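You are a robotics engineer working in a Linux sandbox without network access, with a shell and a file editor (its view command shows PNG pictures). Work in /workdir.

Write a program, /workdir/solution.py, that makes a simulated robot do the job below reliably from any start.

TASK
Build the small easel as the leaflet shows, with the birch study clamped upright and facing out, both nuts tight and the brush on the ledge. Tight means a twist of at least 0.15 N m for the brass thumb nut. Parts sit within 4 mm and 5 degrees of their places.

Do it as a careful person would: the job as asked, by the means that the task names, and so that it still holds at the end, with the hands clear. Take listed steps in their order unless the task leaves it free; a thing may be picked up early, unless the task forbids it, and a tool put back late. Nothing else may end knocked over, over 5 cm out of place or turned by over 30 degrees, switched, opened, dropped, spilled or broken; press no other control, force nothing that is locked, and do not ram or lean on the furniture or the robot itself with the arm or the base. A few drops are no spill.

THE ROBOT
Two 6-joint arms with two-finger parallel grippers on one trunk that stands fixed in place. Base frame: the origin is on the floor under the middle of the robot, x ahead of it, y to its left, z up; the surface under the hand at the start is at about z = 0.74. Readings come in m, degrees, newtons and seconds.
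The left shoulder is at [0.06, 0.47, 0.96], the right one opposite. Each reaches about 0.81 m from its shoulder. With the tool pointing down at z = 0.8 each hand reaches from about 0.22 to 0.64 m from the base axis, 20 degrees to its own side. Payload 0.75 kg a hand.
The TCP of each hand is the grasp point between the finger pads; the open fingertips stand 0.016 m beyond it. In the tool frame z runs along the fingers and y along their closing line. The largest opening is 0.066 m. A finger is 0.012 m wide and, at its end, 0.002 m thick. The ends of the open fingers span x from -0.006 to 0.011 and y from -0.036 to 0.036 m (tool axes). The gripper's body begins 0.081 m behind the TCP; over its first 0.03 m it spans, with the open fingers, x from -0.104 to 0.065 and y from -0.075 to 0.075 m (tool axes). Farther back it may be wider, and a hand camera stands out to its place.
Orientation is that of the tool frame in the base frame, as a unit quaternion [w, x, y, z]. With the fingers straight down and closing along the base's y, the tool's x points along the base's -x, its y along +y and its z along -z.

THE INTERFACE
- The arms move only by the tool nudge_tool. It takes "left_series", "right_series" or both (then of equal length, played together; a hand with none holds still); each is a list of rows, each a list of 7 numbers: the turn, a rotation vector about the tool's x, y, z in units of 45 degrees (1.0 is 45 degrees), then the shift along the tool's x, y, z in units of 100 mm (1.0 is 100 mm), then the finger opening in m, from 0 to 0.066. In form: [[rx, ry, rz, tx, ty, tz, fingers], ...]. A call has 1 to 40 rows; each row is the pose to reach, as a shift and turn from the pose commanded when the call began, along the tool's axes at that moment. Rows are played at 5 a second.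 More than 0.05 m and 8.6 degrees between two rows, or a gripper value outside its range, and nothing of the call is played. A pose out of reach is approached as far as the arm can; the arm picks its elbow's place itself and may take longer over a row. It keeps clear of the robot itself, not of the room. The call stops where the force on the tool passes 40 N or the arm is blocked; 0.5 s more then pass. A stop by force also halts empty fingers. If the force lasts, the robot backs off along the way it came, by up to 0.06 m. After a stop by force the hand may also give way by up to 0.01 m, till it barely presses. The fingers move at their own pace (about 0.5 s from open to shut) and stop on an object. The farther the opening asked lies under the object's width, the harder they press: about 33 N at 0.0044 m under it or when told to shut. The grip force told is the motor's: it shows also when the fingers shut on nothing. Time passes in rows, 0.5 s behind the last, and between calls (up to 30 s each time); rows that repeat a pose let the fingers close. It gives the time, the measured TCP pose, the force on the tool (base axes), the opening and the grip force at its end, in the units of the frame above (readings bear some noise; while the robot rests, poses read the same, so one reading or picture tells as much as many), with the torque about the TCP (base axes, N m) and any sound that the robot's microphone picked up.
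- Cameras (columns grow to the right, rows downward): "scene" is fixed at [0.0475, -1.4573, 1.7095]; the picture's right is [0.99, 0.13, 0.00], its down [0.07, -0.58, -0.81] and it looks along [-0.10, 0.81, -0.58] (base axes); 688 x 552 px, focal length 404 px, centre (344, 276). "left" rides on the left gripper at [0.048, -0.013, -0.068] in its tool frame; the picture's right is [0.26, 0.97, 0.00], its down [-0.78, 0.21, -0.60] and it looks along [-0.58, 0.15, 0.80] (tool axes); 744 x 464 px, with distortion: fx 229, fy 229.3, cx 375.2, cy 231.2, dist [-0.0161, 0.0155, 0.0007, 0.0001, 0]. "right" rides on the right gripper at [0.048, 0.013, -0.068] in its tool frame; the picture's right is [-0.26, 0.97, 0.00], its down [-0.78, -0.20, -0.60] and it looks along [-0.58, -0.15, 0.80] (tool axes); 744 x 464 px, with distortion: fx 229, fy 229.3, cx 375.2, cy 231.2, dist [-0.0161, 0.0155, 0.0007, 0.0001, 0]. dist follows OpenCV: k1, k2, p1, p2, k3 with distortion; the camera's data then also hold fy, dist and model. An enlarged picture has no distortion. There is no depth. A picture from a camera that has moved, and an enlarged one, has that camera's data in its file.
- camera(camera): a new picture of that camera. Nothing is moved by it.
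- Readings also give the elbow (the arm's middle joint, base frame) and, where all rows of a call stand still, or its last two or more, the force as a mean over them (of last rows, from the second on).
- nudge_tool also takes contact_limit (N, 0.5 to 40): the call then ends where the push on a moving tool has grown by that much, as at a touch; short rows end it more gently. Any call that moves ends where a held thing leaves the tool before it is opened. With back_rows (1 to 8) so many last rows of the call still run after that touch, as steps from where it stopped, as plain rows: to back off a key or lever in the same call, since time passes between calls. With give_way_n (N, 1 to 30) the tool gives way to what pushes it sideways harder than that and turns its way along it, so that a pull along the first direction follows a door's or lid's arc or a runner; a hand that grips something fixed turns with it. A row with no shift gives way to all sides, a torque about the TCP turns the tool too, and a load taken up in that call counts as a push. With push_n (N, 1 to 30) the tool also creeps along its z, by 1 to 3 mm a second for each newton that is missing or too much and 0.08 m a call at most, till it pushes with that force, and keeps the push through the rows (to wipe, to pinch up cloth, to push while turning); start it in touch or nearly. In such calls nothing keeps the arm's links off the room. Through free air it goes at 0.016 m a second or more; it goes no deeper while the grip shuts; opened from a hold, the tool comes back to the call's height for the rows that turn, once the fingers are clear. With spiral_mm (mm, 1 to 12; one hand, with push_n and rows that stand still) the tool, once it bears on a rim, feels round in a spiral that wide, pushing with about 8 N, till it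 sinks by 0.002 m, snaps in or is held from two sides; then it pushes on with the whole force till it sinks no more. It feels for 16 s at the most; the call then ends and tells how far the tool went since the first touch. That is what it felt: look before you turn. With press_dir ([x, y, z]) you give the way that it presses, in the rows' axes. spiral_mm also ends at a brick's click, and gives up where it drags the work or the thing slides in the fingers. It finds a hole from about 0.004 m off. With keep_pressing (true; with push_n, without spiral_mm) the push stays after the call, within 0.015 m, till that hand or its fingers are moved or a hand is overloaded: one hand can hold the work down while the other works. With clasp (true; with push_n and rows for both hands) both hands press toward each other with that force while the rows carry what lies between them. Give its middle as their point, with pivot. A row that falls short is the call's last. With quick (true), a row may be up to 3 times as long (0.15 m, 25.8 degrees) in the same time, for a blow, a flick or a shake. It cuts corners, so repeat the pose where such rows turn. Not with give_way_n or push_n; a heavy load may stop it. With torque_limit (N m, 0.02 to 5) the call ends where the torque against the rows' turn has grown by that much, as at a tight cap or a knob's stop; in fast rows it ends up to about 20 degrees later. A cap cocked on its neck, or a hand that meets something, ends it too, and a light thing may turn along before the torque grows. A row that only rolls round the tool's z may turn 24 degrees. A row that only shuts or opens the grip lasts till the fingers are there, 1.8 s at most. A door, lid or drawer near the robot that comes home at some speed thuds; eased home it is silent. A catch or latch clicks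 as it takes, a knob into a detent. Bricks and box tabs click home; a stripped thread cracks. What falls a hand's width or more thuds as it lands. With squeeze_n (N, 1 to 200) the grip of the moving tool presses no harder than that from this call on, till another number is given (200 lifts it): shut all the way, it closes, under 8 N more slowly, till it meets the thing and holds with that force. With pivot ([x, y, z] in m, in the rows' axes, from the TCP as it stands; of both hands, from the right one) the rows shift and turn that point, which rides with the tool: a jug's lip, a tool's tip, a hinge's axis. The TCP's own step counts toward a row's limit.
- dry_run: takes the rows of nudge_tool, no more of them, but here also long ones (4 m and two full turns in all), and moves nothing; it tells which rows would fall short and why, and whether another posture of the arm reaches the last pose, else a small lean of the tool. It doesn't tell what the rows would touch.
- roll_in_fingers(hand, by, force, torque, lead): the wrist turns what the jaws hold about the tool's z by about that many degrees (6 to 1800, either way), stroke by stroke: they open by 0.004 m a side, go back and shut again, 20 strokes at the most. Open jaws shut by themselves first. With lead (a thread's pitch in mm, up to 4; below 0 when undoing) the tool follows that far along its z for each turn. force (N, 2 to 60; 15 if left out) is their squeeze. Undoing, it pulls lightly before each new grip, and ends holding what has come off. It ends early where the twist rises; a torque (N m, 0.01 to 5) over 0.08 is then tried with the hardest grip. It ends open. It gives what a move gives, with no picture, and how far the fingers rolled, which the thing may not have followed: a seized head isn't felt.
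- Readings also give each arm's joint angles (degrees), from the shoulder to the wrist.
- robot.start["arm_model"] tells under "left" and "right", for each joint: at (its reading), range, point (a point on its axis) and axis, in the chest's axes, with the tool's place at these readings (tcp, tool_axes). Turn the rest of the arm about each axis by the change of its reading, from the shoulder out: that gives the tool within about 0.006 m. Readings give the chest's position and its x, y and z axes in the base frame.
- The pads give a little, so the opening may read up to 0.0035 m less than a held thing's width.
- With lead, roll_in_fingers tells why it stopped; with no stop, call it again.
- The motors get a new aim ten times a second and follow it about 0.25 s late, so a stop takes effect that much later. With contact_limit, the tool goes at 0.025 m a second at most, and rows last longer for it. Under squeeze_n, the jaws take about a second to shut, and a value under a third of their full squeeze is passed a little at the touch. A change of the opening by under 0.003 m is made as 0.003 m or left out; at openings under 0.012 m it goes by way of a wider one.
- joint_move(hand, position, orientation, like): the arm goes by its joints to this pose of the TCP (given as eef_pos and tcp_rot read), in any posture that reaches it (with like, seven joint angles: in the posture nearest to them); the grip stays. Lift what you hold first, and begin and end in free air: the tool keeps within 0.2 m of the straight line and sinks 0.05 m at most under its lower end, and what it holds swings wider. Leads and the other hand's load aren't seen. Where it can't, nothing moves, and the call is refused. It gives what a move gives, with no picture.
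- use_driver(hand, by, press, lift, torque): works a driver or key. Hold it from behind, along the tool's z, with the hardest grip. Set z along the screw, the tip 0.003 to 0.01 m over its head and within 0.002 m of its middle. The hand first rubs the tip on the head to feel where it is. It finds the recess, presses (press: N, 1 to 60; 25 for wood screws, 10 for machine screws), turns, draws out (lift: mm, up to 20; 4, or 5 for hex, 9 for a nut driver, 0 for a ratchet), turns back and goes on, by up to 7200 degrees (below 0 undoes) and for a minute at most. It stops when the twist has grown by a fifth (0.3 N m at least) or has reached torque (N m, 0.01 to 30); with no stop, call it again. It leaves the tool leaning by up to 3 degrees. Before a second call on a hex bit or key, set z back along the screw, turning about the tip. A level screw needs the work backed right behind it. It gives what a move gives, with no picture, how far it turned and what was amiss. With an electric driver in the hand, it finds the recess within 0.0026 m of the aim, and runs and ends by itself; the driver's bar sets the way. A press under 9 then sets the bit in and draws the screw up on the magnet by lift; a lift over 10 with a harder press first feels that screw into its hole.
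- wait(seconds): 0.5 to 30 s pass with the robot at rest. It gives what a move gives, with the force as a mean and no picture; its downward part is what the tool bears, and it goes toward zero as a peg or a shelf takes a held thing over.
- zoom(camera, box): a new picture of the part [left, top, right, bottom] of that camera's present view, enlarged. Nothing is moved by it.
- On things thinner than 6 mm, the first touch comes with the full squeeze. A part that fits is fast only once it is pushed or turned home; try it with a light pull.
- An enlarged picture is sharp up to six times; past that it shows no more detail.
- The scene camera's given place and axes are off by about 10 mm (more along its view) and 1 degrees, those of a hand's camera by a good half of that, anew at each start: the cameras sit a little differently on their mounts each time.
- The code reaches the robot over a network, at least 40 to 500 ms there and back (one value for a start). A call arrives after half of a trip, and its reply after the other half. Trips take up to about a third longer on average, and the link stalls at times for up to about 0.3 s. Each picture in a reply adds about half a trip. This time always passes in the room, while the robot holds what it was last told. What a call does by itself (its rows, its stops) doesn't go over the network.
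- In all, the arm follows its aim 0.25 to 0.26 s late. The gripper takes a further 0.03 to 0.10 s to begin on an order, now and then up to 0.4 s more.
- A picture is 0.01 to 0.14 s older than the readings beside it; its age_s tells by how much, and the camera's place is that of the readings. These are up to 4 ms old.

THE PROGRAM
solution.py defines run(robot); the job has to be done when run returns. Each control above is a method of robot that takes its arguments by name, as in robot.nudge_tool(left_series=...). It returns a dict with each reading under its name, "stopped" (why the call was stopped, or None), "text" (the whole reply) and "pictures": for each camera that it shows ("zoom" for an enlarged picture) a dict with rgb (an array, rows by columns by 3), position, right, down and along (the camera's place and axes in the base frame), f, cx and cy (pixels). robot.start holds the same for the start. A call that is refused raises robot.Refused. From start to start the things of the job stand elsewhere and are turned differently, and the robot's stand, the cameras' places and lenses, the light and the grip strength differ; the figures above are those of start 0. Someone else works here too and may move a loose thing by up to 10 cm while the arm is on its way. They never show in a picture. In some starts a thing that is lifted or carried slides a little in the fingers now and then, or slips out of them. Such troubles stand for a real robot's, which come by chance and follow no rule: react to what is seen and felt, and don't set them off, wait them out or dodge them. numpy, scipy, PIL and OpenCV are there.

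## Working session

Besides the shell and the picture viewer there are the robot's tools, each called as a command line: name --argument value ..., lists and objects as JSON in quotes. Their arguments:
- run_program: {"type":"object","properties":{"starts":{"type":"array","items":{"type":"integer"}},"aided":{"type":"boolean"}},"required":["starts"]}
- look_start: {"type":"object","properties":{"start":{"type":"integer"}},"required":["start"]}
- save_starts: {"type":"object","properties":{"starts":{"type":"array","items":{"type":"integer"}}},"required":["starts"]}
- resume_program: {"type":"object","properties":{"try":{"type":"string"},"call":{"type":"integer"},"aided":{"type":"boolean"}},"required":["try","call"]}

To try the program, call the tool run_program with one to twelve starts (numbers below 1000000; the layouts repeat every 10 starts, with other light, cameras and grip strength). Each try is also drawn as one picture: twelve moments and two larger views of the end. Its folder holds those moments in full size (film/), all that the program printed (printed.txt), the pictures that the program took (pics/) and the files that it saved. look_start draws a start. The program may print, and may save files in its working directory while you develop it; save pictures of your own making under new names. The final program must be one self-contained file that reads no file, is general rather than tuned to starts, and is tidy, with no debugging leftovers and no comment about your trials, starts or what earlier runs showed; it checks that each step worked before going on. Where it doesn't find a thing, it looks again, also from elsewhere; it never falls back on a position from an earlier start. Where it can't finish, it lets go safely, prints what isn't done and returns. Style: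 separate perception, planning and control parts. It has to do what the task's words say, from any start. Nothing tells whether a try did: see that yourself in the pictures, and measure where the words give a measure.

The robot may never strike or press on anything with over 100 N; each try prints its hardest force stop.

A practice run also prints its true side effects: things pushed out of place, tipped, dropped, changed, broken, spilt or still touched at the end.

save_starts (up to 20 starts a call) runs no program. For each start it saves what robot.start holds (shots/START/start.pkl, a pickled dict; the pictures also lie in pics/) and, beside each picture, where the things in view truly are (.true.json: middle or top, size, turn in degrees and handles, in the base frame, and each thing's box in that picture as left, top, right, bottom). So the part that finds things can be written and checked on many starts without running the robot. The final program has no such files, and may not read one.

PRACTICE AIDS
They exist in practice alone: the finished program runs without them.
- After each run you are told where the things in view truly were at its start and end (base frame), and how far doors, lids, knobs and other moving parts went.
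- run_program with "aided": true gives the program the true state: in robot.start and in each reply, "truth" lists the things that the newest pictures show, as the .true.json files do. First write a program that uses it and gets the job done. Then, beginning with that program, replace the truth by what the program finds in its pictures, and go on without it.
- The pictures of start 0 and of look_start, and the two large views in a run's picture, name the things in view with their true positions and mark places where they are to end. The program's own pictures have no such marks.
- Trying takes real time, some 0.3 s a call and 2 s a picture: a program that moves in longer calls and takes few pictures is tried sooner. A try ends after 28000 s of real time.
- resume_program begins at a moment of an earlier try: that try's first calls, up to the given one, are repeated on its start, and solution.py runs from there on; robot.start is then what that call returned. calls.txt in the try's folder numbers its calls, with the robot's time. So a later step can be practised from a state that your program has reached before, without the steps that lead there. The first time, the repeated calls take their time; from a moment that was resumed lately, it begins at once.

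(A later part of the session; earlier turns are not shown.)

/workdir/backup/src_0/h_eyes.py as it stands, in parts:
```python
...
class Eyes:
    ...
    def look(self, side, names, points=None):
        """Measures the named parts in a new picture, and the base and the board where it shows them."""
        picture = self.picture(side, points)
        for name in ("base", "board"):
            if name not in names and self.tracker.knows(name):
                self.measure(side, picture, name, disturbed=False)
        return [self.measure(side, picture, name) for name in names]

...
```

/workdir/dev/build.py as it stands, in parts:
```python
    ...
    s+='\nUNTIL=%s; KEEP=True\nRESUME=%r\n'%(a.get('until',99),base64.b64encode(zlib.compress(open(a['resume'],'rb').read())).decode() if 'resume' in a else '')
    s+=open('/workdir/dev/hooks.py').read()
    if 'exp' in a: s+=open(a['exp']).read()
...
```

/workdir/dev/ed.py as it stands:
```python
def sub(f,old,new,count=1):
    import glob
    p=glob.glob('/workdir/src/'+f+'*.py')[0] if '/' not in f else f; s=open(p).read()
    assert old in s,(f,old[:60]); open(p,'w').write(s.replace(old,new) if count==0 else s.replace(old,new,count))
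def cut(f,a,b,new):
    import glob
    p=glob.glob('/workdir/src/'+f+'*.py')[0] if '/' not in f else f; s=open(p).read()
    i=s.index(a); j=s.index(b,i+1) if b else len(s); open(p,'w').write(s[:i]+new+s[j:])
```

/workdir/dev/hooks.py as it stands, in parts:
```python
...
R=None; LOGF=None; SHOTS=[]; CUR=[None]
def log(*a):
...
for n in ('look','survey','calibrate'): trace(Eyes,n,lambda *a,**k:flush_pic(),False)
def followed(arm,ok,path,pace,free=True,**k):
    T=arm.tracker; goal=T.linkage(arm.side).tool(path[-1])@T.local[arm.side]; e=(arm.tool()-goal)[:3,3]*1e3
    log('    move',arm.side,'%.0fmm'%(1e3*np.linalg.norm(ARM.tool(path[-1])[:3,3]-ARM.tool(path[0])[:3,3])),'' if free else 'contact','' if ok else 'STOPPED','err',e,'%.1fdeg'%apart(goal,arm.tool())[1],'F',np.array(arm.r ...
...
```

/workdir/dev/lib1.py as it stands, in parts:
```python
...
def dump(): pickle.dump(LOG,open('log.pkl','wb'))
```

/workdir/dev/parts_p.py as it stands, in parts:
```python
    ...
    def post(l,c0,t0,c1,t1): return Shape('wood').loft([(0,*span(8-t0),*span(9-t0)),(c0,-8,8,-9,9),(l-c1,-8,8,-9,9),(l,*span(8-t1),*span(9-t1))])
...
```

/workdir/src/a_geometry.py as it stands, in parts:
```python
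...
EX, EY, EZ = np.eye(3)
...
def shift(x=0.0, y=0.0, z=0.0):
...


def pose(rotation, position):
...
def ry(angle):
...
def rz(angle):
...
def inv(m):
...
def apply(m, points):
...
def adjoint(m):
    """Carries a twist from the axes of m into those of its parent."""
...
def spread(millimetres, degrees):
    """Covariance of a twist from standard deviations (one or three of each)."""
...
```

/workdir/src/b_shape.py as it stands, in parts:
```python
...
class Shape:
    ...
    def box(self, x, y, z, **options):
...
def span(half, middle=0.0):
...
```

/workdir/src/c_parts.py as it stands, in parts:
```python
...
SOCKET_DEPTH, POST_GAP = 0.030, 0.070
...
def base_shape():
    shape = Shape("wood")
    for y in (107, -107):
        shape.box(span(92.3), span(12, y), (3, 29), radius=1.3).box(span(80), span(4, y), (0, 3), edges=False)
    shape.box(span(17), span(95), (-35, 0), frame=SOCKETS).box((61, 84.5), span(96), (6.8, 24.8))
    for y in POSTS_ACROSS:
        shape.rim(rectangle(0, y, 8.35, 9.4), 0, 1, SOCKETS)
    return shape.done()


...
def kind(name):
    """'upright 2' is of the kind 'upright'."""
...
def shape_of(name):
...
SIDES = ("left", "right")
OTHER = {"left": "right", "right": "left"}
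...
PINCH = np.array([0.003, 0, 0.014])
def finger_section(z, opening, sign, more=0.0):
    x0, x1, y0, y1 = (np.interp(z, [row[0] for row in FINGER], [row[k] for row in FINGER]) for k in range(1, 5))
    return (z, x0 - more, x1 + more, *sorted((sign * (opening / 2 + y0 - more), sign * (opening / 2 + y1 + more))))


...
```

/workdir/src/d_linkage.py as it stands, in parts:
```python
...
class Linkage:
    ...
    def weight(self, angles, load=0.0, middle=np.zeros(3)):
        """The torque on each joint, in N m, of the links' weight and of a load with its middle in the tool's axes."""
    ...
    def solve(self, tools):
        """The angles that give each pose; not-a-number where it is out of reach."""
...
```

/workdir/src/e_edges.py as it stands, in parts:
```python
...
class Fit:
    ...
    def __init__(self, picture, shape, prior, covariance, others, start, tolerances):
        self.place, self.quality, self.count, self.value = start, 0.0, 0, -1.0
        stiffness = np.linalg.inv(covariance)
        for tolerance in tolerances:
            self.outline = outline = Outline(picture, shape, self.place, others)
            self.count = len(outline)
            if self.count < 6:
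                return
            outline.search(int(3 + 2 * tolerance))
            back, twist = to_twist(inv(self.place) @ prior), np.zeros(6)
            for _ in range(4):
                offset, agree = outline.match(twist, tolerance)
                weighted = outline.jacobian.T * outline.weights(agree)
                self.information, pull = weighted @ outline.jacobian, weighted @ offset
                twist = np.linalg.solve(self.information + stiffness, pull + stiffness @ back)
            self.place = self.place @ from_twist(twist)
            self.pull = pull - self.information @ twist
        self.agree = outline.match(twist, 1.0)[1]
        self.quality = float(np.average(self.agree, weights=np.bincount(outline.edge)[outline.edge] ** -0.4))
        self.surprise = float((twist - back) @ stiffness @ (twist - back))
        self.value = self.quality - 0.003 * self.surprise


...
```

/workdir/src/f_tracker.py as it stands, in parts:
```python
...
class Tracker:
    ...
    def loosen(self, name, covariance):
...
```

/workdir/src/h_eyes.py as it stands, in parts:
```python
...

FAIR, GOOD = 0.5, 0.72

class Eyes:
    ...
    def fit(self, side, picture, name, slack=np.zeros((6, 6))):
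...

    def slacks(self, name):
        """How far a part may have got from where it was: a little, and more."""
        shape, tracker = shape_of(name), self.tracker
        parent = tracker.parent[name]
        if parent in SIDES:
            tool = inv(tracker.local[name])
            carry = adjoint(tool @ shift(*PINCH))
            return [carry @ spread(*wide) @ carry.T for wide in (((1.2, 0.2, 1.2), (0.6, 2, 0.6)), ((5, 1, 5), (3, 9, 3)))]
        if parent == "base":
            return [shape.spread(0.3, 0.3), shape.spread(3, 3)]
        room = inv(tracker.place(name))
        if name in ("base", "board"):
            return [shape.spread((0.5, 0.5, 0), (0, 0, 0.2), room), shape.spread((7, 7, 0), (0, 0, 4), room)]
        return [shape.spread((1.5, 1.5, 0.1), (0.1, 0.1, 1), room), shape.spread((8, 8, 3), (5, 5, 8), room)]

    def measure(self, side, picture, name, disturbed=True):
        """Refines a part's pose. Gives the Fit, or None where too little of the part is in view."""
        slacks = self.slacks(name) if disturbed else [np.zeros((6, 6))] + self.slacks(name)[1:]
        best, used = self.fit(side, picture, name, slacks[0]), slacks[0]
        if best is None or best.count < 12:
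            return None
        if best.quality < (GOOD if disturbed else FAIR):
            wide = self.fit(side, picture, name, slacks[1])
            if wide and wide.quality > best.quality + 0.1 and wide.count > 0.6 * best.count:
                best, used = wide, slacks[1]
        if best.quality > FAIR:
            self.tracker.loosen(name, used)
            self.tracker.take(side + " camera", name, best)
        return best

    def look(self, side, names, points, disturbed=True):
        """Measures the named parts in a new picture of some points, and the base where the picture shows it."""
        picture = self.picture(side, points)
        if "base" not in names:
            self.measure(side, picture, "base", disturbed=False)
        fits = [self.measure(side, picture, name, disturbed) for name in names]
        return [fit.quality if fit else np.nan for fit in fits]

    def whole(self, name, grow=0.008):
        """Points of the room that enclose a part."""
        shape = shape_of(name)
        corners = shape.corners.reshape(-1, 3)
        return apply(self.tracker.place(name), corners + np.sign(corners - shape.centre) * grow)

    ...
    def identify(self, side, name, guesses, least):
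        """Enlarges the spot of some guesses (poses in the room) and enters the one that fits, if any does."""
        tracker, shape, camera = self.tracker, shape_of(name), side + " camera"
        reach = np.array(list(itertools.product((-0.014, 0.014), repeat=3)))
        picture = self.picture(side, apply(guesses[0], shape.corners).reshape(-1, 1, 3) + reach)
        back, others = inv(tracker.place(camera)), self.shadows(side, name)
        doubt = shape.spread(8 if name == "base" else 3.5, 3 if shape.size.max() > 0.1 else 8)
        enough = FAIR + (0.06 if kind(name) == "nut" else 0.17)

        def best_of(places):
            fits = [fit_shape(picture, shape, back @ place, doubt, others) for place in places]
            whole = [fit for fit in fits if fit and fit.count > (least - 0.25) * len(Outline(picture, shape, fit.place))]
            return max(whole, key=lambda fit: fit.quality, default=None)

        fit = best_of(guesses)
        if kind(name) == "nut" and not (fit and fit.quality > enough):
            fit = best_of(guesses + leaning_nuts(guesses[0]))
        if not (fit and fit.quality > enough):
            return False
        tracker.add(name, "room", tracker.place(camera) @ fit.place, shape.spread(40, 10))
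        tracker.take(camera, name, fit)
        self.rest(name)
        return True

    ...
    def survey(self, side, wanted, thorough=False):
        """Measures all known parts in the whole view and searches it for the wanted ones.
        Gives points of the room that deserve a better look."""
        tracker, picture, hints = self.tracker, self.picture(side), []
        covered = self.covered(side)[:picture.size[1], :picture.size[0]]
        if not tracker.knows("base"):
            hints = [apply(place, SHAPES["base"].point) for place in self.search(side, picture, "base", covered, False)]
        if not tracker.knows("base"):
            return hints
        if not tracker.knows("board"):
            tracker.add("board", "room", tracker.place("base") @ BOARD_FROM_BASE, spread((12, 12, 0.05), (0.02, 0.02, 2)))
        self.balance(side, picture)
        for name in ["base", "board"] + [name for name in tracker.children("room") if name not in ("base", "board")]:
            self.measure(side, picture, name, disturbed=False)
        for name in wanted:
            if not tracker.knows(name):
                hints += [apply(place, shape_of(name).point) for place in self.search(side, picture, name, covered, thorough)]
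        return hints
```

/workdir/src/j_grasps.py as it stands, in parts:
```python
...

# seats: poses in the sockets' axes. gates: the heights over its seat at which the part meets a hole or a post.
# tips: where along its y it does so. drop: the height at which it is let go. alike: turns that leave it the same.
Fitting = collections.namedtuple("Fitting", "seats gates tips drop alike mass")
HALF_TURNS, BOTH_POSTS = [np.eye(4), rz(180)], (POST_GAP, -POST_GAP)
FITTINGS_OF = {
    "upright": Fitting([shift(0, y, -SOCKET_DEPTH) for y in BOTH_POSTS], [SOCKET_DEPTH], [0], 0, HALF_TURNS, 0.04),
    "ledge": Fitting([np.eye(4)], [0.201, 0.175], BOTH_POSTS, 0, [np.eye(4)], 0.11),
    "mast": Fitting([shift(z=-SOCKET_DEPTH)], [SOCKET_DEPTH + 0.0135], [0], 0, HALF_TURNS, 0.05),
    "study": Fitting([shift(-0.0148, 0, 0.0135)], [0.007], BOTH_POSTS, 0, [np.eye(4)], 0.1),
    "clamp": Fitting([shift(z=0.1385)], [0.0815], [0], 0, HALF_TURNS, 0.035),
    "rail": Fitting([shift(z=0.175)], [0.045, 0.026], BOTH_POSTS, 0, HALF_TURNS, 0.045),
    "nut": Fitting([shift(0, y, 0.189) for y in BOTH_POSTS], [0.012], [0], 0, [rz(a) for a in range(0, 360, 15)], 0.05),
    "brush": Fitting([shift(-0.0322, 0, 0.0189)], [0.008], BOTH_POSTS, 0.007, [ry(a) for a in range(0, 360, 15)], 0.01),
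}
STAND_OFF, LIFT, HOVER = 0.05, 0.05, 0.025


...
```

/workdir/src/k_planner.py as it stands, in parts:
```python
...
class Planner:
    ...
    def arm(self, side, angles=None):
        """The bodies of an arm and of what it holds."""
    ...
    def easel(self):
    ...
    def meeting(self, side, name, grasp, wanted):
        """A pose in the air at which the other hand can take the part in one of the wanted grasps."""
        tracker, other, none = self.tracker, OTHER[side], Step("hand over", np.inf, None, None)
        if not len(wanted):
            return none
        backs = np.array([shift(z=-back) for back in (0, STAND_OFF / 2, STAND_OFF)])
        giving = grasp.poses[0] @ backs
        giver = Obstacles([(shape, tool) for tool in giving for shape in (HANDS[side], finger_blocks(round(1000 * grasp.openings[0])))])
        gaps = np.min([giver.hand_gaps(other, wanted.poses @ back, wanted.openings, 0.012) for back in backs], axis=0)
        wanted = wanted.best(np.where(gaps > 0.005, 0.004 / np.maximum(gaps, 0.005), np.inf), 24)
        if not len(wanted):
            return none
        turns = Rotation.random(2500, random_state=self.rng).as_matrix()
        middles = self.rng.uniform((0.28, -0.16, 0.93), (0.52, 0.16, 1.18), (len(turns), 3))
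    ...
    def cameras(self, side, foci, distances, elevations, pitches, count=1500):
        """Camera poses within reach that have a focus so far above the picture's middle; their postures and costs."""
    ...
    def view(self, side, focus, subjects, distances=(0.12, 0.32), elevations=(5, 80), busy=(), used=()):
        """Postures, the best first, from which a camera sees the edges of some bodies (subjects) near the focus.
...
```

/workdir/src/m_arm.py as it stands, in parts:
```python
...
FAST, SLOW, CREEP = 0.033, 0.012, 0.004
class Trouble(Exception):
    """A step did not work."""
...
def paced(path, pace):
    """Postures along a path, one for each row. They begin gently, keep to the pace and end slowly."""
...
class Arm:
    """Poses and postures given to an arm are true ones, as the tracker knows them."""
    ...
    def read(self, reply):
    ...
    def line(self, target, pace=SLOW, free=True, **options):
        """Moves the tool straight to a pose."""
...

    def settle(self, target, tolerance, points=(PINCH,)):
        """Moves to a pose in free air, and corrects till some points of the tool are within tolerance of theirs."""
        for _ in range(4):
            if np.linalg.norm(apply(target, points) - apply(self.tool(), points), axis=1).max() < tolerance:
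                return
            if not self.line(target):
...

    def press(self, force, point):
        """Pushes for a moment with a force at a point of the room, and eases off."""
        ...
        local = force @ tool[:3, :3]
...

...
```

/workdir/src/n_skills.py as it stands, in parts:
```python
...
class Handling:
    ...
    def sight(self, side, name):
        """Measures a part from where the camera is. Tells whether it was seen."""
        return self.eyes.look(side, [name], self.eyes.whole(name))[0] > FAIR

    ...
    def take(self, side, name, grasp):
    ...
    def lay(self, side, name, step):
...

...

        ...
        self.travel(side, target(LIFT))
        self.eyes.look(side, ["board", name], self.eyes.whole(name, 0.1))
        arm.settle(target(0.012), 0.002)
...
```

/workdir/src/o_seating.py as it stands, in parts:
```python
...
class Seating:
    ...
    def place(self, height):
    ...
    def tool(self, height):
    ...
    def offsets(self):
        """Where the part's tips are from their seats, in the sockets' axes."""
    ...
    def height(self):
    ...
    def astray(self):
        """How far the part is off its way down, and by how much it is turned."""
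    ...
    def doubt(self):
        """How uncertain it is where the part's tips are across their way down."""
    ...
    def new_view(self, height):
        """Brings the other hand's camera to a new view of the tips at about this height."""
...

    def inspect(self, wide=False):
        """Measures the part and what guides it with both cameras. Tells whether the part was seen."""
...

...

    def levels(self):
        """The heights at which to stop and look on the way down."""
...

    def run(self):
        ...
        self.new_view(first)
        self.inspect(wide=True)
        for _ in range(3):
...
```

View /workdir/pics/m.png

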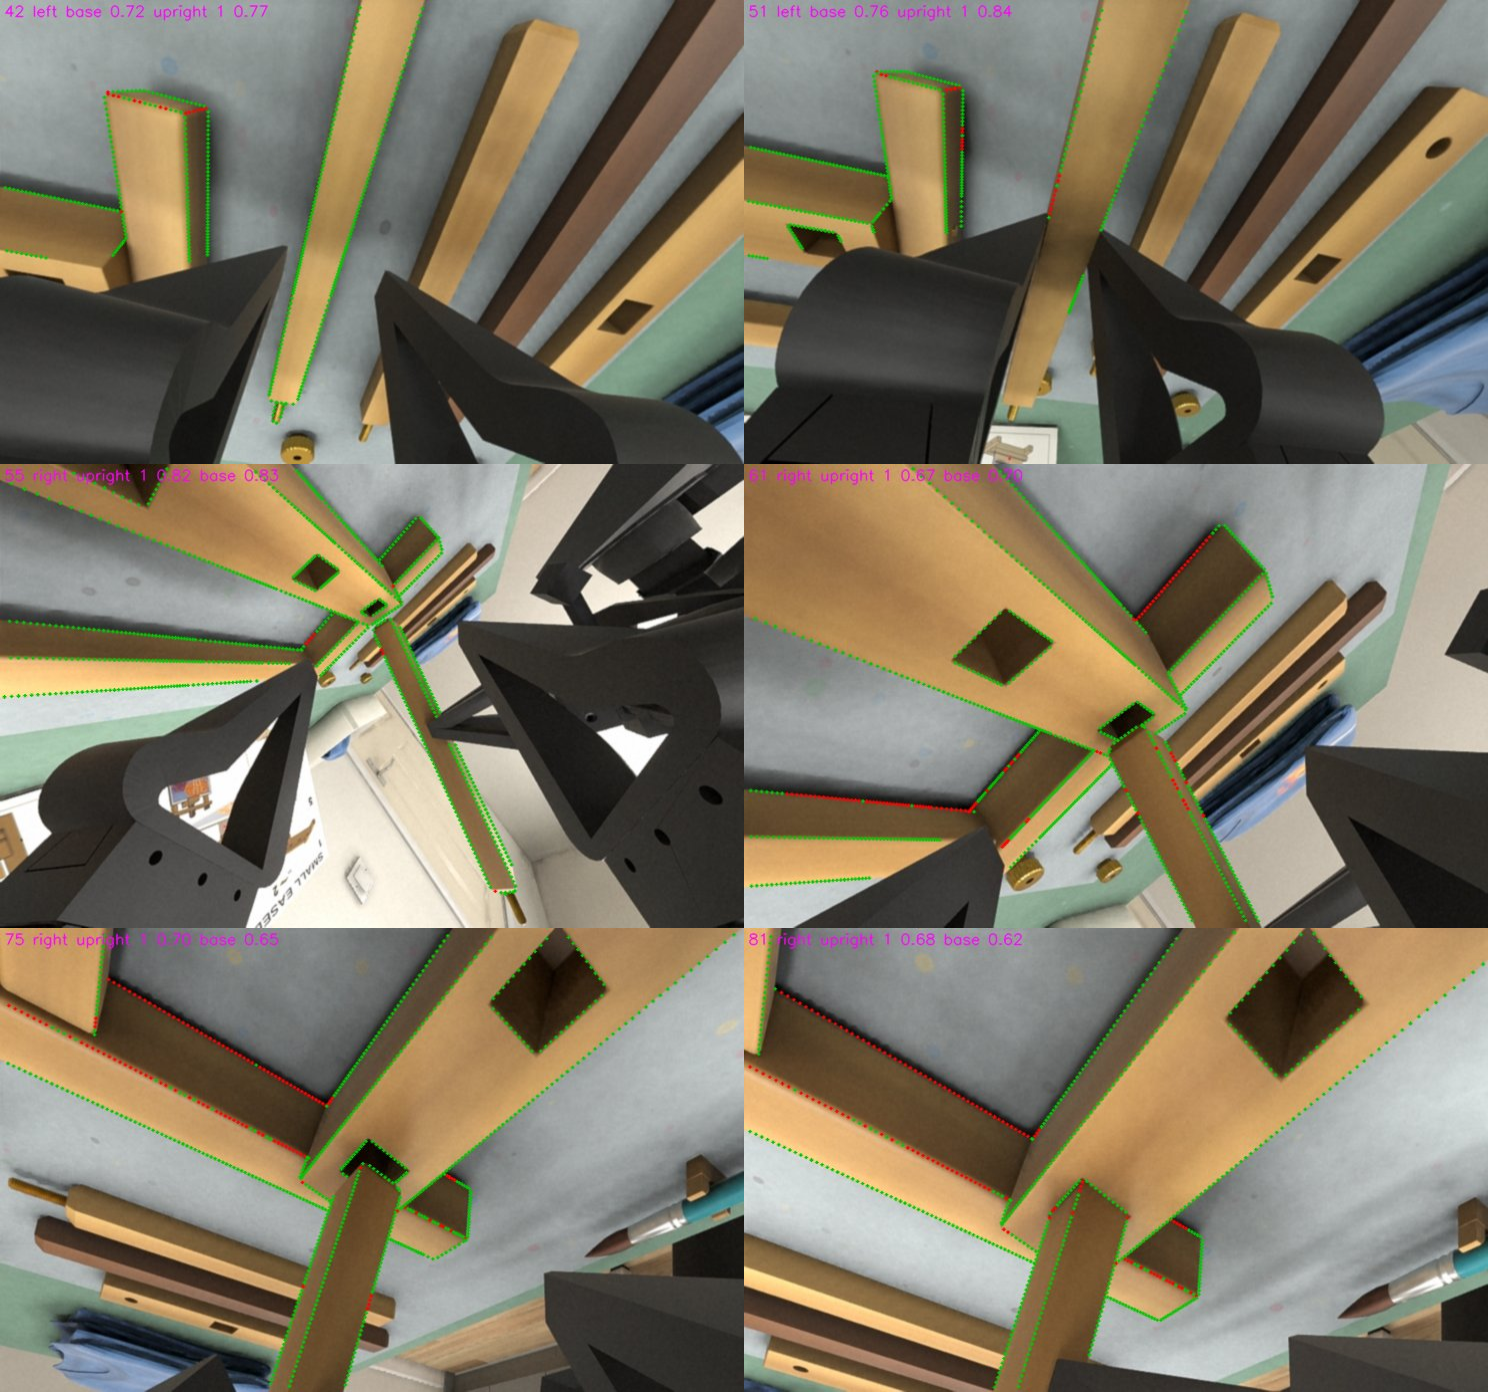

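```bash
cd /workdir; python - <<'E'
exec(open('dev/ed.py').read())
sub('c_','opening / 2 + y0 - more)','opening / 2 + y0 - min(more, 0.6))')
sub('c_','shape.box(span(92.3), span(12, y), (3, 29), radius=1.3)','shape.box(span(92.3), span(12, y), (3, 29), radius=1.3, ends=(False, True))')
sub('c_','.box((61, 84.5), span(96), (6.8, 24.8))','.box((61, 84.5), span(96), (6.8, 24.8), ends=(False, True))')
sub('e_','self.quality = float(np.average(self.agree, weights','self.quality = float(np.average(np.minimum(1.25 * self.agree, 1), weights')
sub('h_','FAIR, GOOD = 0.5, 0.72','FAIR, GOOD = 0.55, 0.76')
sub('h_','enough = FAIR + (0.06 if kind(name) == "nut" else 0.17)','enough = FAIR + (0.07 if kind(name) == "nut" else 0.17)')
cut('h_','    def slacks(','    def whole(','''    def slacks(self, name):
        """How far a part may have got from where it was: left alone, after a touch, and after a slip or a push."""
        shape, tracker = shape_of(name), self.tracker
        parent = tracker.parent[name]
        if parent in SIDES:
            carry = adjoint(inv(tracker.local[name]) @ shift(*PINCH))
            widths = (0.1, 0.1), ((1.2, 0.2, 1.2), (0.6, 2, 0.6)), ((5, 1, 5), (3, 9, 3))
            return [carry @ spread(*width) @ carry.T for width in widths]
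        if parent == "base":
            widths = (0.02, 0.02), (0.3, 0.3), (3, 3)
        elif name in ("base", "board"):
            widths = (0, 0), ((0.5, 0.5, 0), (0, 0, 0.2)), ((7, 7, 0), (0, 0, 4))
        else:
            widths = (0.02, 0.02), ((1.5, 1.5, 0.1), (0.1, 0.1, 1)), ((8, 8, 3), (5, 5, 8))
        return [shape.spread(*width, inv(tracker.place(name))) for width in widths]

    def measure(self, side, picture, name, touched=False):
        """Refines a part's pose. Gives the Fit, or None where too little of the part is in view."""
        slacks = self.slacks(name)
        best, used = self.fit(side, picture, name, slacks[touched]), slacks[touched]
        if best is None or best.count < 12:
            return None
        if best.quality < (GOOD if touched else FAIR):
            wide = self.fit(side, picture, name, slacks[2])
            if wide and wide.quality > best.quality + 0.1 and wide.count > 0.6 * best.count:
                best, used = wide, slacks[2]
        if best.quality > FAIR:
            self.tracker.loosen(name, used)
            self.tracker.take(side + " camera", name, best)
        return best

    def look(self, side, names, points, touched=()):
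        """Measures the base and the named parts in a new picture of some points. Gives the parts that it showed."""
        picture = self.picture(side, points)
        fits = {name: self.measure(side, picture, name, name in touched) for name in dict.fromkeys(["base", *names])}
        return {name for name, fit in fits.items() if fit and fit.quality > FAIR}

''')
sub('h_','self.measure(side, picture, name, disturbed=False)','self.measure(side, picture, name)')
sub('n_','return self.eyes.look(side, [name], self.eyes.whole(name))[0] > FAIR','return name in self.eyes.look(side, [name], self.eyes.whole(name), [name])')
sub('n_','self.eyes.whole(name, 0.1))','self.eyes.whole(name, 0.1), [name])')
cut('j_','# seats: poses in','STAND_OFF','''# seats: poses in the sockets' axes. gates: the heights over its seat at which the part meets a hole or a post.
# tips: where along its y it does so. leeway: how far off they may be. drop: the height at which it is let go.
# alike: turns that leave it the same. mass: in kilograms.
Fitting = collections.namedtuple("Fitting", "seats gates tips leeway drop alike mass")
HALF_TURNS, BOTH_POSTS = [np.eye(4), rz(180)], (POST_GAP, -POST_GAP)
FITTINGS_OF = {
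    "upright": Fitting([shift(0, y, -SOCKET_DEPTH) for y in BOTH_POSTS], [SOCKET_DEPTH], [0], 0.002, 0, HALF_TURNS, 0.04),
    "ledge": Fitting([np.eye(4)], [0.201, 0.175], BOTH_POSTS, 0.0028, 0, [np.eye(4)], 0.11),
    "mast": Fitting([shift(z=-SOCKET_DEPTH)], [SOCKET_DEPTH + 0.0135], [0], 0.0028, 0, HALF_TURNS, 0.05),
    "study": Fitting([shift(-0.0148, 0, 0.0135)], [0.007], BOTH_POSTS, 0.0016, 0, [np.eye(4)], 0.1),
    "clamp": Fitting([shift(z=0.1385)], [0.0815], [0], 0.0028, 0, HALF_TURNS, 0.035),
    "rail": Fitting([shift(z=0.175)], [0.045, 0.026], BOTH_POSTS, 0.0018, 0, HALF_TURNS, 0.045),
    "nut": Fitting([shift(0, y, 0.189) for y in BOTH_POSTS], [0.012], [0], 0.0014, 0, [rz(a) for a in range(0, 360, 15)], 0.05),
    "brush": Fitting([shift(-0.0322, 0, 0.0189)], [0.008], BOTH_POSTS, 0.003, 0.007, [ry(a) for a in range(0, 360, 15)], 0.01),
}
''')
cut('o_','    def inspect(','    def levels(','''    def inspect(self, touched=(), wide=False):
        """Measures the part and what guides it with both cameras. Tells whether the part was seen."""
        eyes, names, touched = self.handling.eyes, self.guides + [self.name], set(touched)
        margin = np.array(list(itertools.product((-1, 1), repeat=3))) * (0.07 if wide else 0.04)
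        around = (apply(self.tracker.place(self.name), self.tips)[:, None] + margin).reshape(-1, 3)
        seen = eyes.look(self.side, names, np.vstack([eyes.whole(self.name), around]), touched)
        seen |= eyes.look(OTHER[self.side], names, np.vstack([eyes.whole(self.name), around]) if wide else around, touched - seen)
        return self.name in seen

    def line_up(self, height):
        """Holds the part in free air right over its way down."""
        for attempt in range(7):
            tips, leeway = apply(self.tracker.local[self.name], np.vstack([self.tips, 0.05 * EZ])), self.fitting.leeway * (1 + 0.1 * attempt)
            self.arm.settle(self.tool(height), 0.35 * leeway, tips, self.planner.easel()[:3, 2])
            if not self.inspect() or self.doubt() > 0.45 * leeway:
                self.new_view(height)
            elif self.astray()[0] + 1.2 * self.doubt() < leeway and self.astray()[1] < 1.2 + 0.2 * attempt:
                return
        raise Trouble(f"the {self.name} cannot be lined up")

    def lower(self, height):
        """Lowers the part, which may rub. Tells whether it got there."""
        self.arm.line(self.tool(height), CREEP if self.height() - height < 0.03 else SLOW, free=False)
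        self.inspect(["base", self.name, *self.guides])
        return self.height() < max(height, 0) + 0.0025

''')
sub('o_','self.inspect(wide=True)','self.inspect([self.name], wide=True)',0)
cut('m_','    def settle(','    def press(','''    def settle(self, target, tolerance, points=(PINCH,), loose=np.zeros(3)):
        """Moves to a pose in free air, and corrects till some points of the tool are within tolerance of theirs.
        Along the loose direction they may be four times as far off."""
        for _ in range(4):
            misses = apply(target, points) - apply(self.tool(), points)
            if np.linalg.norm(misses - 0.75 * np.outer(misses @ loose, loose), axis=1).max() < tolerance:
                return
            if not self.line(target):
                raise Trouble(f"the {self.side} arm was stopped")

''')
sub('/workdir/dev/hooks.py','def followed(arm,ok,path,pace,free=True,**k):','''MOVES=[]
_follow=Arm.follow
def follow2(arm,path,pace,free=True,**k):
    T=arm.tracker; q0=T.readings[arm.side].copy(); d0=arm.direction.copy(); c0=arm.nominal.solve(arm.command); t0=R.clock
    ok=_follow(arm,path,pace,free,**k); w=path[-1]-T.offsets[arm.side]
    MOVES.append(dict(n=R.n,side=arm.side,q0=q0,d0=d0,c0=c0,want=w,q=T.readings[arm.side].copy(),d=arm.direction.copy(),c=arm.nominal.solve(arm.command),g=arm.weight(w),free=free and ok,dt=R.clock-t0,path=paced(path-T.offsets[arm.side],pace)))
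    pickle.dump(MOVES,open('moves.pkl','wb')); return ok
Arm.follow=follow2
def followed(arm,ok,path,pace,free=True,**k):''')
E
python dev/build.py until=5
```

```text
2327 lines
```

run_program --starts '[1,3]'

```text
start 1: the program ran to its end; ended at 517 s after 391 calls; force stops 0; side effects: none; picture: runs/016_start1/film.png
truly, at the start (base frame, m): easel upright middle [0.425, 0.101, 0.759], turned -92.0 degrees; easel upright middle [0.435, 0.159, 0.759], turned -88.0 degrees; easel mast middle [0.415, 0.207, 0.759], turned -89.0 degrees; easel ledge middle [0.444, -0.265, 0.761], turned -177.0 degrees; birch study middle [0.575, -0.325, 0.813], turned -90.0 degrees; easel clamp block middle [0.432, -0.358, 0.763], turned 95.0 degrees; easel head rail middle [0.376, 0.279, 0.758], turned -6.0 degrees; sable brush middle [0.295, -0.07, 0.765], turned -110.0 degrees; brass thumb nut middle [0.625, 0.13, 0.752], turned -89.0 degrees; easel base middle [0.457, -0.07, 0.774], turned -90.0 degrees; easel work board middle [0.44, -0.07, 0.759], turned -90.0 degrees; folded painting t-shirt middle [0.42, 0.465, 0.771], turned -89.0 degrees; folded painting t-shirt middle [0.43, 0.469, 0.75], turned -91.0 degrees
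truly, at the end (base frame, m): easel upright middle [0.447, 0.001, 0.878], turned -89.0 degrees; easel upright middle [0.45, -0.139, 0.878], turned -89.0 degrees; easel mast middle [0.451, -0.07, 0.887], turned 91.0 degrees; easel ledge middle [0.418, -0.071, 0.807], turned -89.0 degrees; birch study middle [0.575, -0.325, 0.813], turned -90.0 degrees; easel clamp block middle [0.432, -0.358, 0.763], turned 95.0 degrees; easel head rail middle [0.376, 0.279, 0.758], turned -6.0 degrees; sable brush middle [0.295, -0.07, 0.765], turned -111.0 degrees; brass thumb nut middle [0.625, 0.13, 0.751], turned -89.0 degrees; easel base middle [0.455, -0.069, 0.774], turned -89.0 degrees; easel work board middle [0.44, -0.07, 0.759], turned -90.0 degrees; blue ringed brush middle [0.62, -0.512, 0.761], turned -90.0 degrees; easel leaflet middle [0.839, -0.151, 0.873], turned -84.0 degrees; red ringed brush middle [0.62, -0.544, 0.761], turned -90.0 degrees
Trouble: the fingers did not close on the ledge
Trouble: the mast does not go down
Trouble: the mast does not go down
Trouble: the mast does not go down
calls 391 clock 516.1 real 686 cpu 53

start 3: the program ran to its end; ended at 419 s after 217 calls; force stops 0; side effects: none; picture: runs/016_start3/film.png
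truly, at the start (base frame, m): easel upright middle [0.475, 0.151, 0.759], turned -92.0 degrees; easel upright middle [0.485, 0.209, 0.759], turned -88.0 degrees; easel mast middle [0.465, 0.257, 0.759], turned -89.0 degrees; easel ledge middle [0.407, -0.23, 0.761], turned -21.0 degrees; birch study middle [0.625, -0.275, 0.813], turned -90.0 degrees; easel clamp block middle [0.384, -0.393, 0.759], turned -35.0 degrees; easel head rail middle [0.46, 0.312, 0.758], turned -1.0 degrees; sable brush middle [0.345, -0.02, 0.765], turned -107.0 degrees; brass thumb nut middle [0.656, 0.227, 0.759], turned -164.0 degrees; brass thumb nut middle [0.655, 0.118, 0.759], turned 71.0 degrees; easel base middle [0.507, -0.02, 0.774], turned -90.0 degrees; easel work board middle [0.49, -0.02, 0.759], turned -90.0 degrees; folded painting t-shirt middle [0.47, 0.515, 0.771], turned -89.0 degrees; folded painting t-shirt middle [0.48, 0.519, 0.75], turned -91.0 degrees
truly, at the end (base frame, m): easel upright middle [0.498, 0.051, 0.878], turned -89.0 degrees; easel upright middle [0.5, -0.089, 0.878], turned -89.0 degrees; easel mast middle [0.501, -0.02, 0.887], turned 91.0 degrees; easel ledge middle [0.469, -0.019, 0.807], turned -89.0 degrees; birch study middle [0.625, -0.275, 0.813], turned -90.0 degrees; easel clamp block middle [0.384, -0.394, 0.759], turned -35.0 degrees; easel head rail middle [0.46, 0.312, 0.758], turned -1.0 degrees; sable brush middle [0.345, -0.02, 0.765], turned -113.0 degrees; brass thumb nut middle [0.656, 0.227, 0.759], turned -164.0 degrees; brass thumb nut middle [0.655, 0.118, 0.759], turned 71.0 degrees; easel base middle [0.506, -0.019, 0.774], turned -89.0 degrees; easel work board middle [0.49, -0.02, 0.759], turned -90.0 degrees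; easel leaflet middle [0.88, -0.078, 0.873], turned -89.0 degrees
Trouble: the mast is not where it was
calls 217 clock 416.9 real 469 cpu 49
```

```bash
cd /workdir; cat > dev/lg.sh <<'E'
#!/bin/bash
# lg.sh run from to [pattern to drop]
awk -v a=$2 -v b=$3 '$1>=a && $1<=b' /workdir/runs/$1*/log.txt | grep -v "CHECKP\|> find\|${4:-xxxx}" | sed 's/ \+/ /g; s/ \[\[.*//' | cut -d' ' -f2,4- | cut -c1-${W:-170}
E
chmod +x dev/lg.sh; grep "STEP\|TROUB\|PLAN\|=  " runs/016_start1/log.txt | sed 's/ \+/ /g' | cut -c1-170;  grep "STEP\|TROUB\|PLAN\|=  " runs/016_start3/log.txt | sed 's/ \+/ /g' | cut -c1-170
```

```text
 0 0 STEP 0
 31 35 STEP 1
 31 35 PLAN upright 1 [left,pinch[ 0. 0. 125.] z[1. 0. 0.] y[0. 1. 0.],seat 0.2] [ -70. 49. 78. 93. 68. -126.]
 41 51 PLAN upright 1 [left,pinch[ 1.9 0.3 125.6] z[ 1. -0. 0.] y[0. 1. 0.],seat 0.0] [ -70. 49. 78. 94. 67. -126.]
 76 89 = upright 1 [ 0.1 0.7 -0.4] [ 0.1 1.2 -0.1]
 76 89 STEP 2
 76 89 PLAN upright 2 [left,pinch[ 0. 0. 105.] z[1. 0. 0.] y[-0. -1. 0.],hand over 1.0] [ -72. 36. 67. 78. 68. -135.]
 86 109 PLAN upright 2 [left,pinch[ 0.1 0.1 105. ] z[ 1. -0. -0.] y[-0. -1. -0.],hand over 0.8] [-76. 32. 74. 45. 64. 137.]
 99 130 PLAN upright 2 [right,pinch[ -0. -0.6 125. ] z[ 0. 0.5 -0.9] y[-1. 0. -0.],seat 0.0] [ 28. 31. 82. 34. 65. -73.]
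 118 156 = upright 1 [-0.3 0.1 -0.6] [ 0.1 1.3 -0.1]
 118 156 = upright 2 [-0.5 -0.2 0.6] [0.1 1.4 0.2]
 118 156 STEP 3
 118 156 PLAN ledge [right,pinch[-13.8 0. 7.5] z[ 0. 0.1 -1. ] y[1. 0. 0.],hand over 2.5] [34. 10. 86. 33. 69. 59.]
 127 171 PLAN ledge [right,pinch[-14. 0.9 7.5] z[ 0. 0.1 -1. ] y[1. 0. 0.],hand over 2.4] [ 54. 20. 63. -22. 78. 78.]
 154 223 TROUBLE the fingers did not close on the ledge
 154 223 PLAN ledge [right,pinch[-13.9 0.8 9.3] z[ 0. 0.2 -1. ] y[ 1. -0. 0.],hand over 2.0] [ 59. 7. 74. -32. 81. 82.]
 167 240 PLAN ledge [left,pinch[-14.1 35.5 7.4] z[-0. -0.9 -0.4] y[ 1. -0. 0.],seat 0.9] [-40. 51. 84. -98. 50. 120.]
 204 284 = ledge [ 0.5 -1. -0.4] [ 0.5 -0.1 0.2]
 204 284 = upright 1 [0.3 0.2 0.8] [1.1 0.1 0.4]
 204 284 = upright 2 [-0.4 -0.2 -0.8] [ 0.6 0.5 -1.4]
 204 284 STEP 4
 204 284 PLAN mast [left,pinch[ 0. 0. 125.] z[ 1. 0. -0.3] y[0. 1. 0.],seat 0.5] [-71. 58. 48. 69. 66. -97.]
 215 304 PLAN mast [left,pinch[ 0.3 -0.2 125. ] z[ 1. 0. -0.3] y[-0. 1. -0.],seat 0.3] [-71. 59. 45. 67. 68. -96.]
 266 372 TROUBLE the mast does not go down
 266 372 PLAN mast [left,pinch[ 1.5 0.1 129.7] z[ 1. 0. -0.1] y[-0. 1. 0.],seat 0.4] [ -72. 61. 48. 78. 69. -103.]
 318 436 TROUBLE the mast does not go down
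 318 436 PLAN mast [left,pinch[ 1.2 -0.2 127.1] z[ 1. -0. -0.] y[0. 1. 0.],seat 0.5] [ -73. 61. 50. 85. 70. -108.]
 366 493 TROUBLE the mast does not go down
 366 493 PLAN mast [left,pinch[ 1.2 0.2 127.1] z[ 1. -0. 0.1] y[0. 1. 0.],seat 0.8] [ -73. 64. 49. 91. 73. -113.]
 391 516 = ledge [-0.2 -1. 0.6] [-0.1 -0.3 -0.2]
 391 516 = mast [-0.6 0.5 -1.5] [ 0.7 1.6 -0.8]
 391 516 = upright 1 [0.2 0.2 0.8] [1. 0.1 0.4]
 391 516 = upright 2 [-0.4 -0.2 -0.8] [ 0.6 0.5 -1.4]
 0 0 STEP 0
 34 56 STEP 1
 34 56 PLAN upright 1 [left,pinch[ 0. 0. 125.] z[1. 0. 0.] y[0. 1. 0.],seat 0.2] [ -60. 43. 89. 101. 62. -132.]
 47 78 PLAN upright 1 [left,pinch[ 0.5 0.1 125.9] z[ 1. -0. 0.] y[0. 1. 0.],seat 0.0] [ -59. 46. 86. 103. 61. -132.]
 70 126 = upright 1 [-0.2 0.7 -1. ] [ 0.2 1.5 -0. ]
 70 126 STEP 2
 70 126 PLAN upright 2 [left,pinch[ 0. 0. 105.] z[1. 0. 0.] y[0. 1. 0.],hand over 0.9] [-66. 43. 91. 122. 70. -62.]
 79 145 PLAN upright 2 [left,pinch[ 1.9 0.1 105. ] z[ 1. -0. 0.] y[0. 1. 0.],hand over 0.8] [-47. 38. 59. -11. 62. -3.]
 92 171 PLAN upright 2 [right,pinch[ -0.1 2.2 145.4] z[-0. 0.7 -0.7] y[-1. -0. 0.],seat 0.0] [ 27. 41. 66. 51. 67. -78.]
 111 201 = upright 1 [-0.1 1. -1. ] [ 0.2 1.4 -0.1]
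 111 201 = upright 2 [-0.4 -0.3 0.9] [-0.2 1.4 -0.1]
 111 201 STEP 3
 111 201 PLAN ledge [right,pinch[-13.8 0. 7.5] z[ 0. -0. -1.] y[1. 0. 0.],hand over 2.5] [37. 18. 75. 25. 65. 84.]
 121 221 PLAN ledge [right,pinch[-14.1 -0.8 7.5] z[ 0. -0. -1.] y[ 1. -0. 0.],hand over 2.2] [ 40. -1. 107. 26. 65. 102.]
 134 248 PLAN ledge [left,pinch[-13.7 34.6 9. ] z[ 0. -0.9 -0.4] y[1. 0. 0.],seat 0.6] [-30. 55. 77. -90. 56. 115.]
 167 296 = ledge [ 0.4 -0.2 1. ] [-0.1 -0.1 -0.4]
 167 296 = upright 1 [-0.1 -0.4 1. ] [-0.1 1.5 -0.2]
 167 296 = upright 2 [-0.9 -0.1 0.8] [-0.2 1.6 1.2]
 167 296 STEP 4
 167 296 PLAN mast [left,pinch[ 0. 0. 125.] z[ 1. 0. -0.3] y[0. 1. 0.],seat 0.2] [ -61. 53. 59. 73. 56. -100.]
 175 318 TROUBLE the mast is not where it was
 181 349 PLAN mast [left,pinch[ 0. 0. 125.] z[ 1. 0. -0.3] y[0. 1. 0.],seat 0.2] [ -61. 53. 59. 73. 57. -100.]
 193 378 PLAN mast [left,pinch[ 1.1 0.2 125. ] z[ 1. -0. -0.3] y[0. 1. 0.],seat 0.0] [ -61. 53. 59. 73. 57. -100.]
 217 417 = ledge [0.8 0.3 0.8] [-0.1 -0.2 -0. ]
 217 417 = upright 1 [ 0.1 -0.4 1. ] [-0.1 1.5 -0.3]
 217 417 = upright 2 [-0.9 -0.1 0.8] [-0.1 1.6 1.1]
 217 417 = mast [-0.4 0.2 -1.3] [ 0.2 1.6 -0.4]
```

```bash
cd /workdir; ls; wc -l src/*.py dev/*.py | tail -60
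```

```text
backup
dev
pics
runs
shots
solution.py
src
start0
   125 src/a_geometry.py
   133 src/b_shape.py
   177 src/c_parts.py
    82 src/d_linkage.py
   220 src/e_edges.py
   133 src/f_tracker.py
   107 src/g_finder.py
   201 src/h_eyes.py
   149 src/i_space.py
    97 src/j_grasps.py
   269 src/k_planner.py
   178 src/m_arm.py
   172 src/n_skills.py
   102 src/o_seating.py
    64 src/p_job.py
    77 dev/ba.py
     9 dev/build.py
    27 dev/e1.py
    34 dev/e2.py
    16 dev/e3.py
    17 dev/e4.py
    26 dev/e5.py
    20 dev/e6.py
    27 dev/e7.py
    16 dev/e8.py
     8 dev/ed.py
     3 dev/env.py
   114 dev/hooks.py
    37 dev/kin.py
    26 dev/lib0.py
    63 dev/lib1.py
    43 dev/mock.py
     9 dev/mont.py
    56 dev/parts_p.py
    20 dev/plot.py
    13 dev/t1.py
    12 dev/t10.py
    24 dev/t11.py
    10 dev/t12.py
    22 dev/t13.py
     8 dev/t14.py
    19 dev/t15.py
    22 dev/t16.py
     3 dev/t17.py
     7 dev/t18.py
    18 dev/t19.py
    31 dev/t2.py
     6 dev/t20.py
     5 dev/t21.py
     7 dev/t22.py
    23 dev/t3.py
     7 dev/t4.py
    43 dev/t5.py
    25 dev/t6.py
     6 dev/t7.py
    36 dev/t8.py
    28 dev/t9.py
    35 dev/tools.py
    10 dev/v.py
  3277 total
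```

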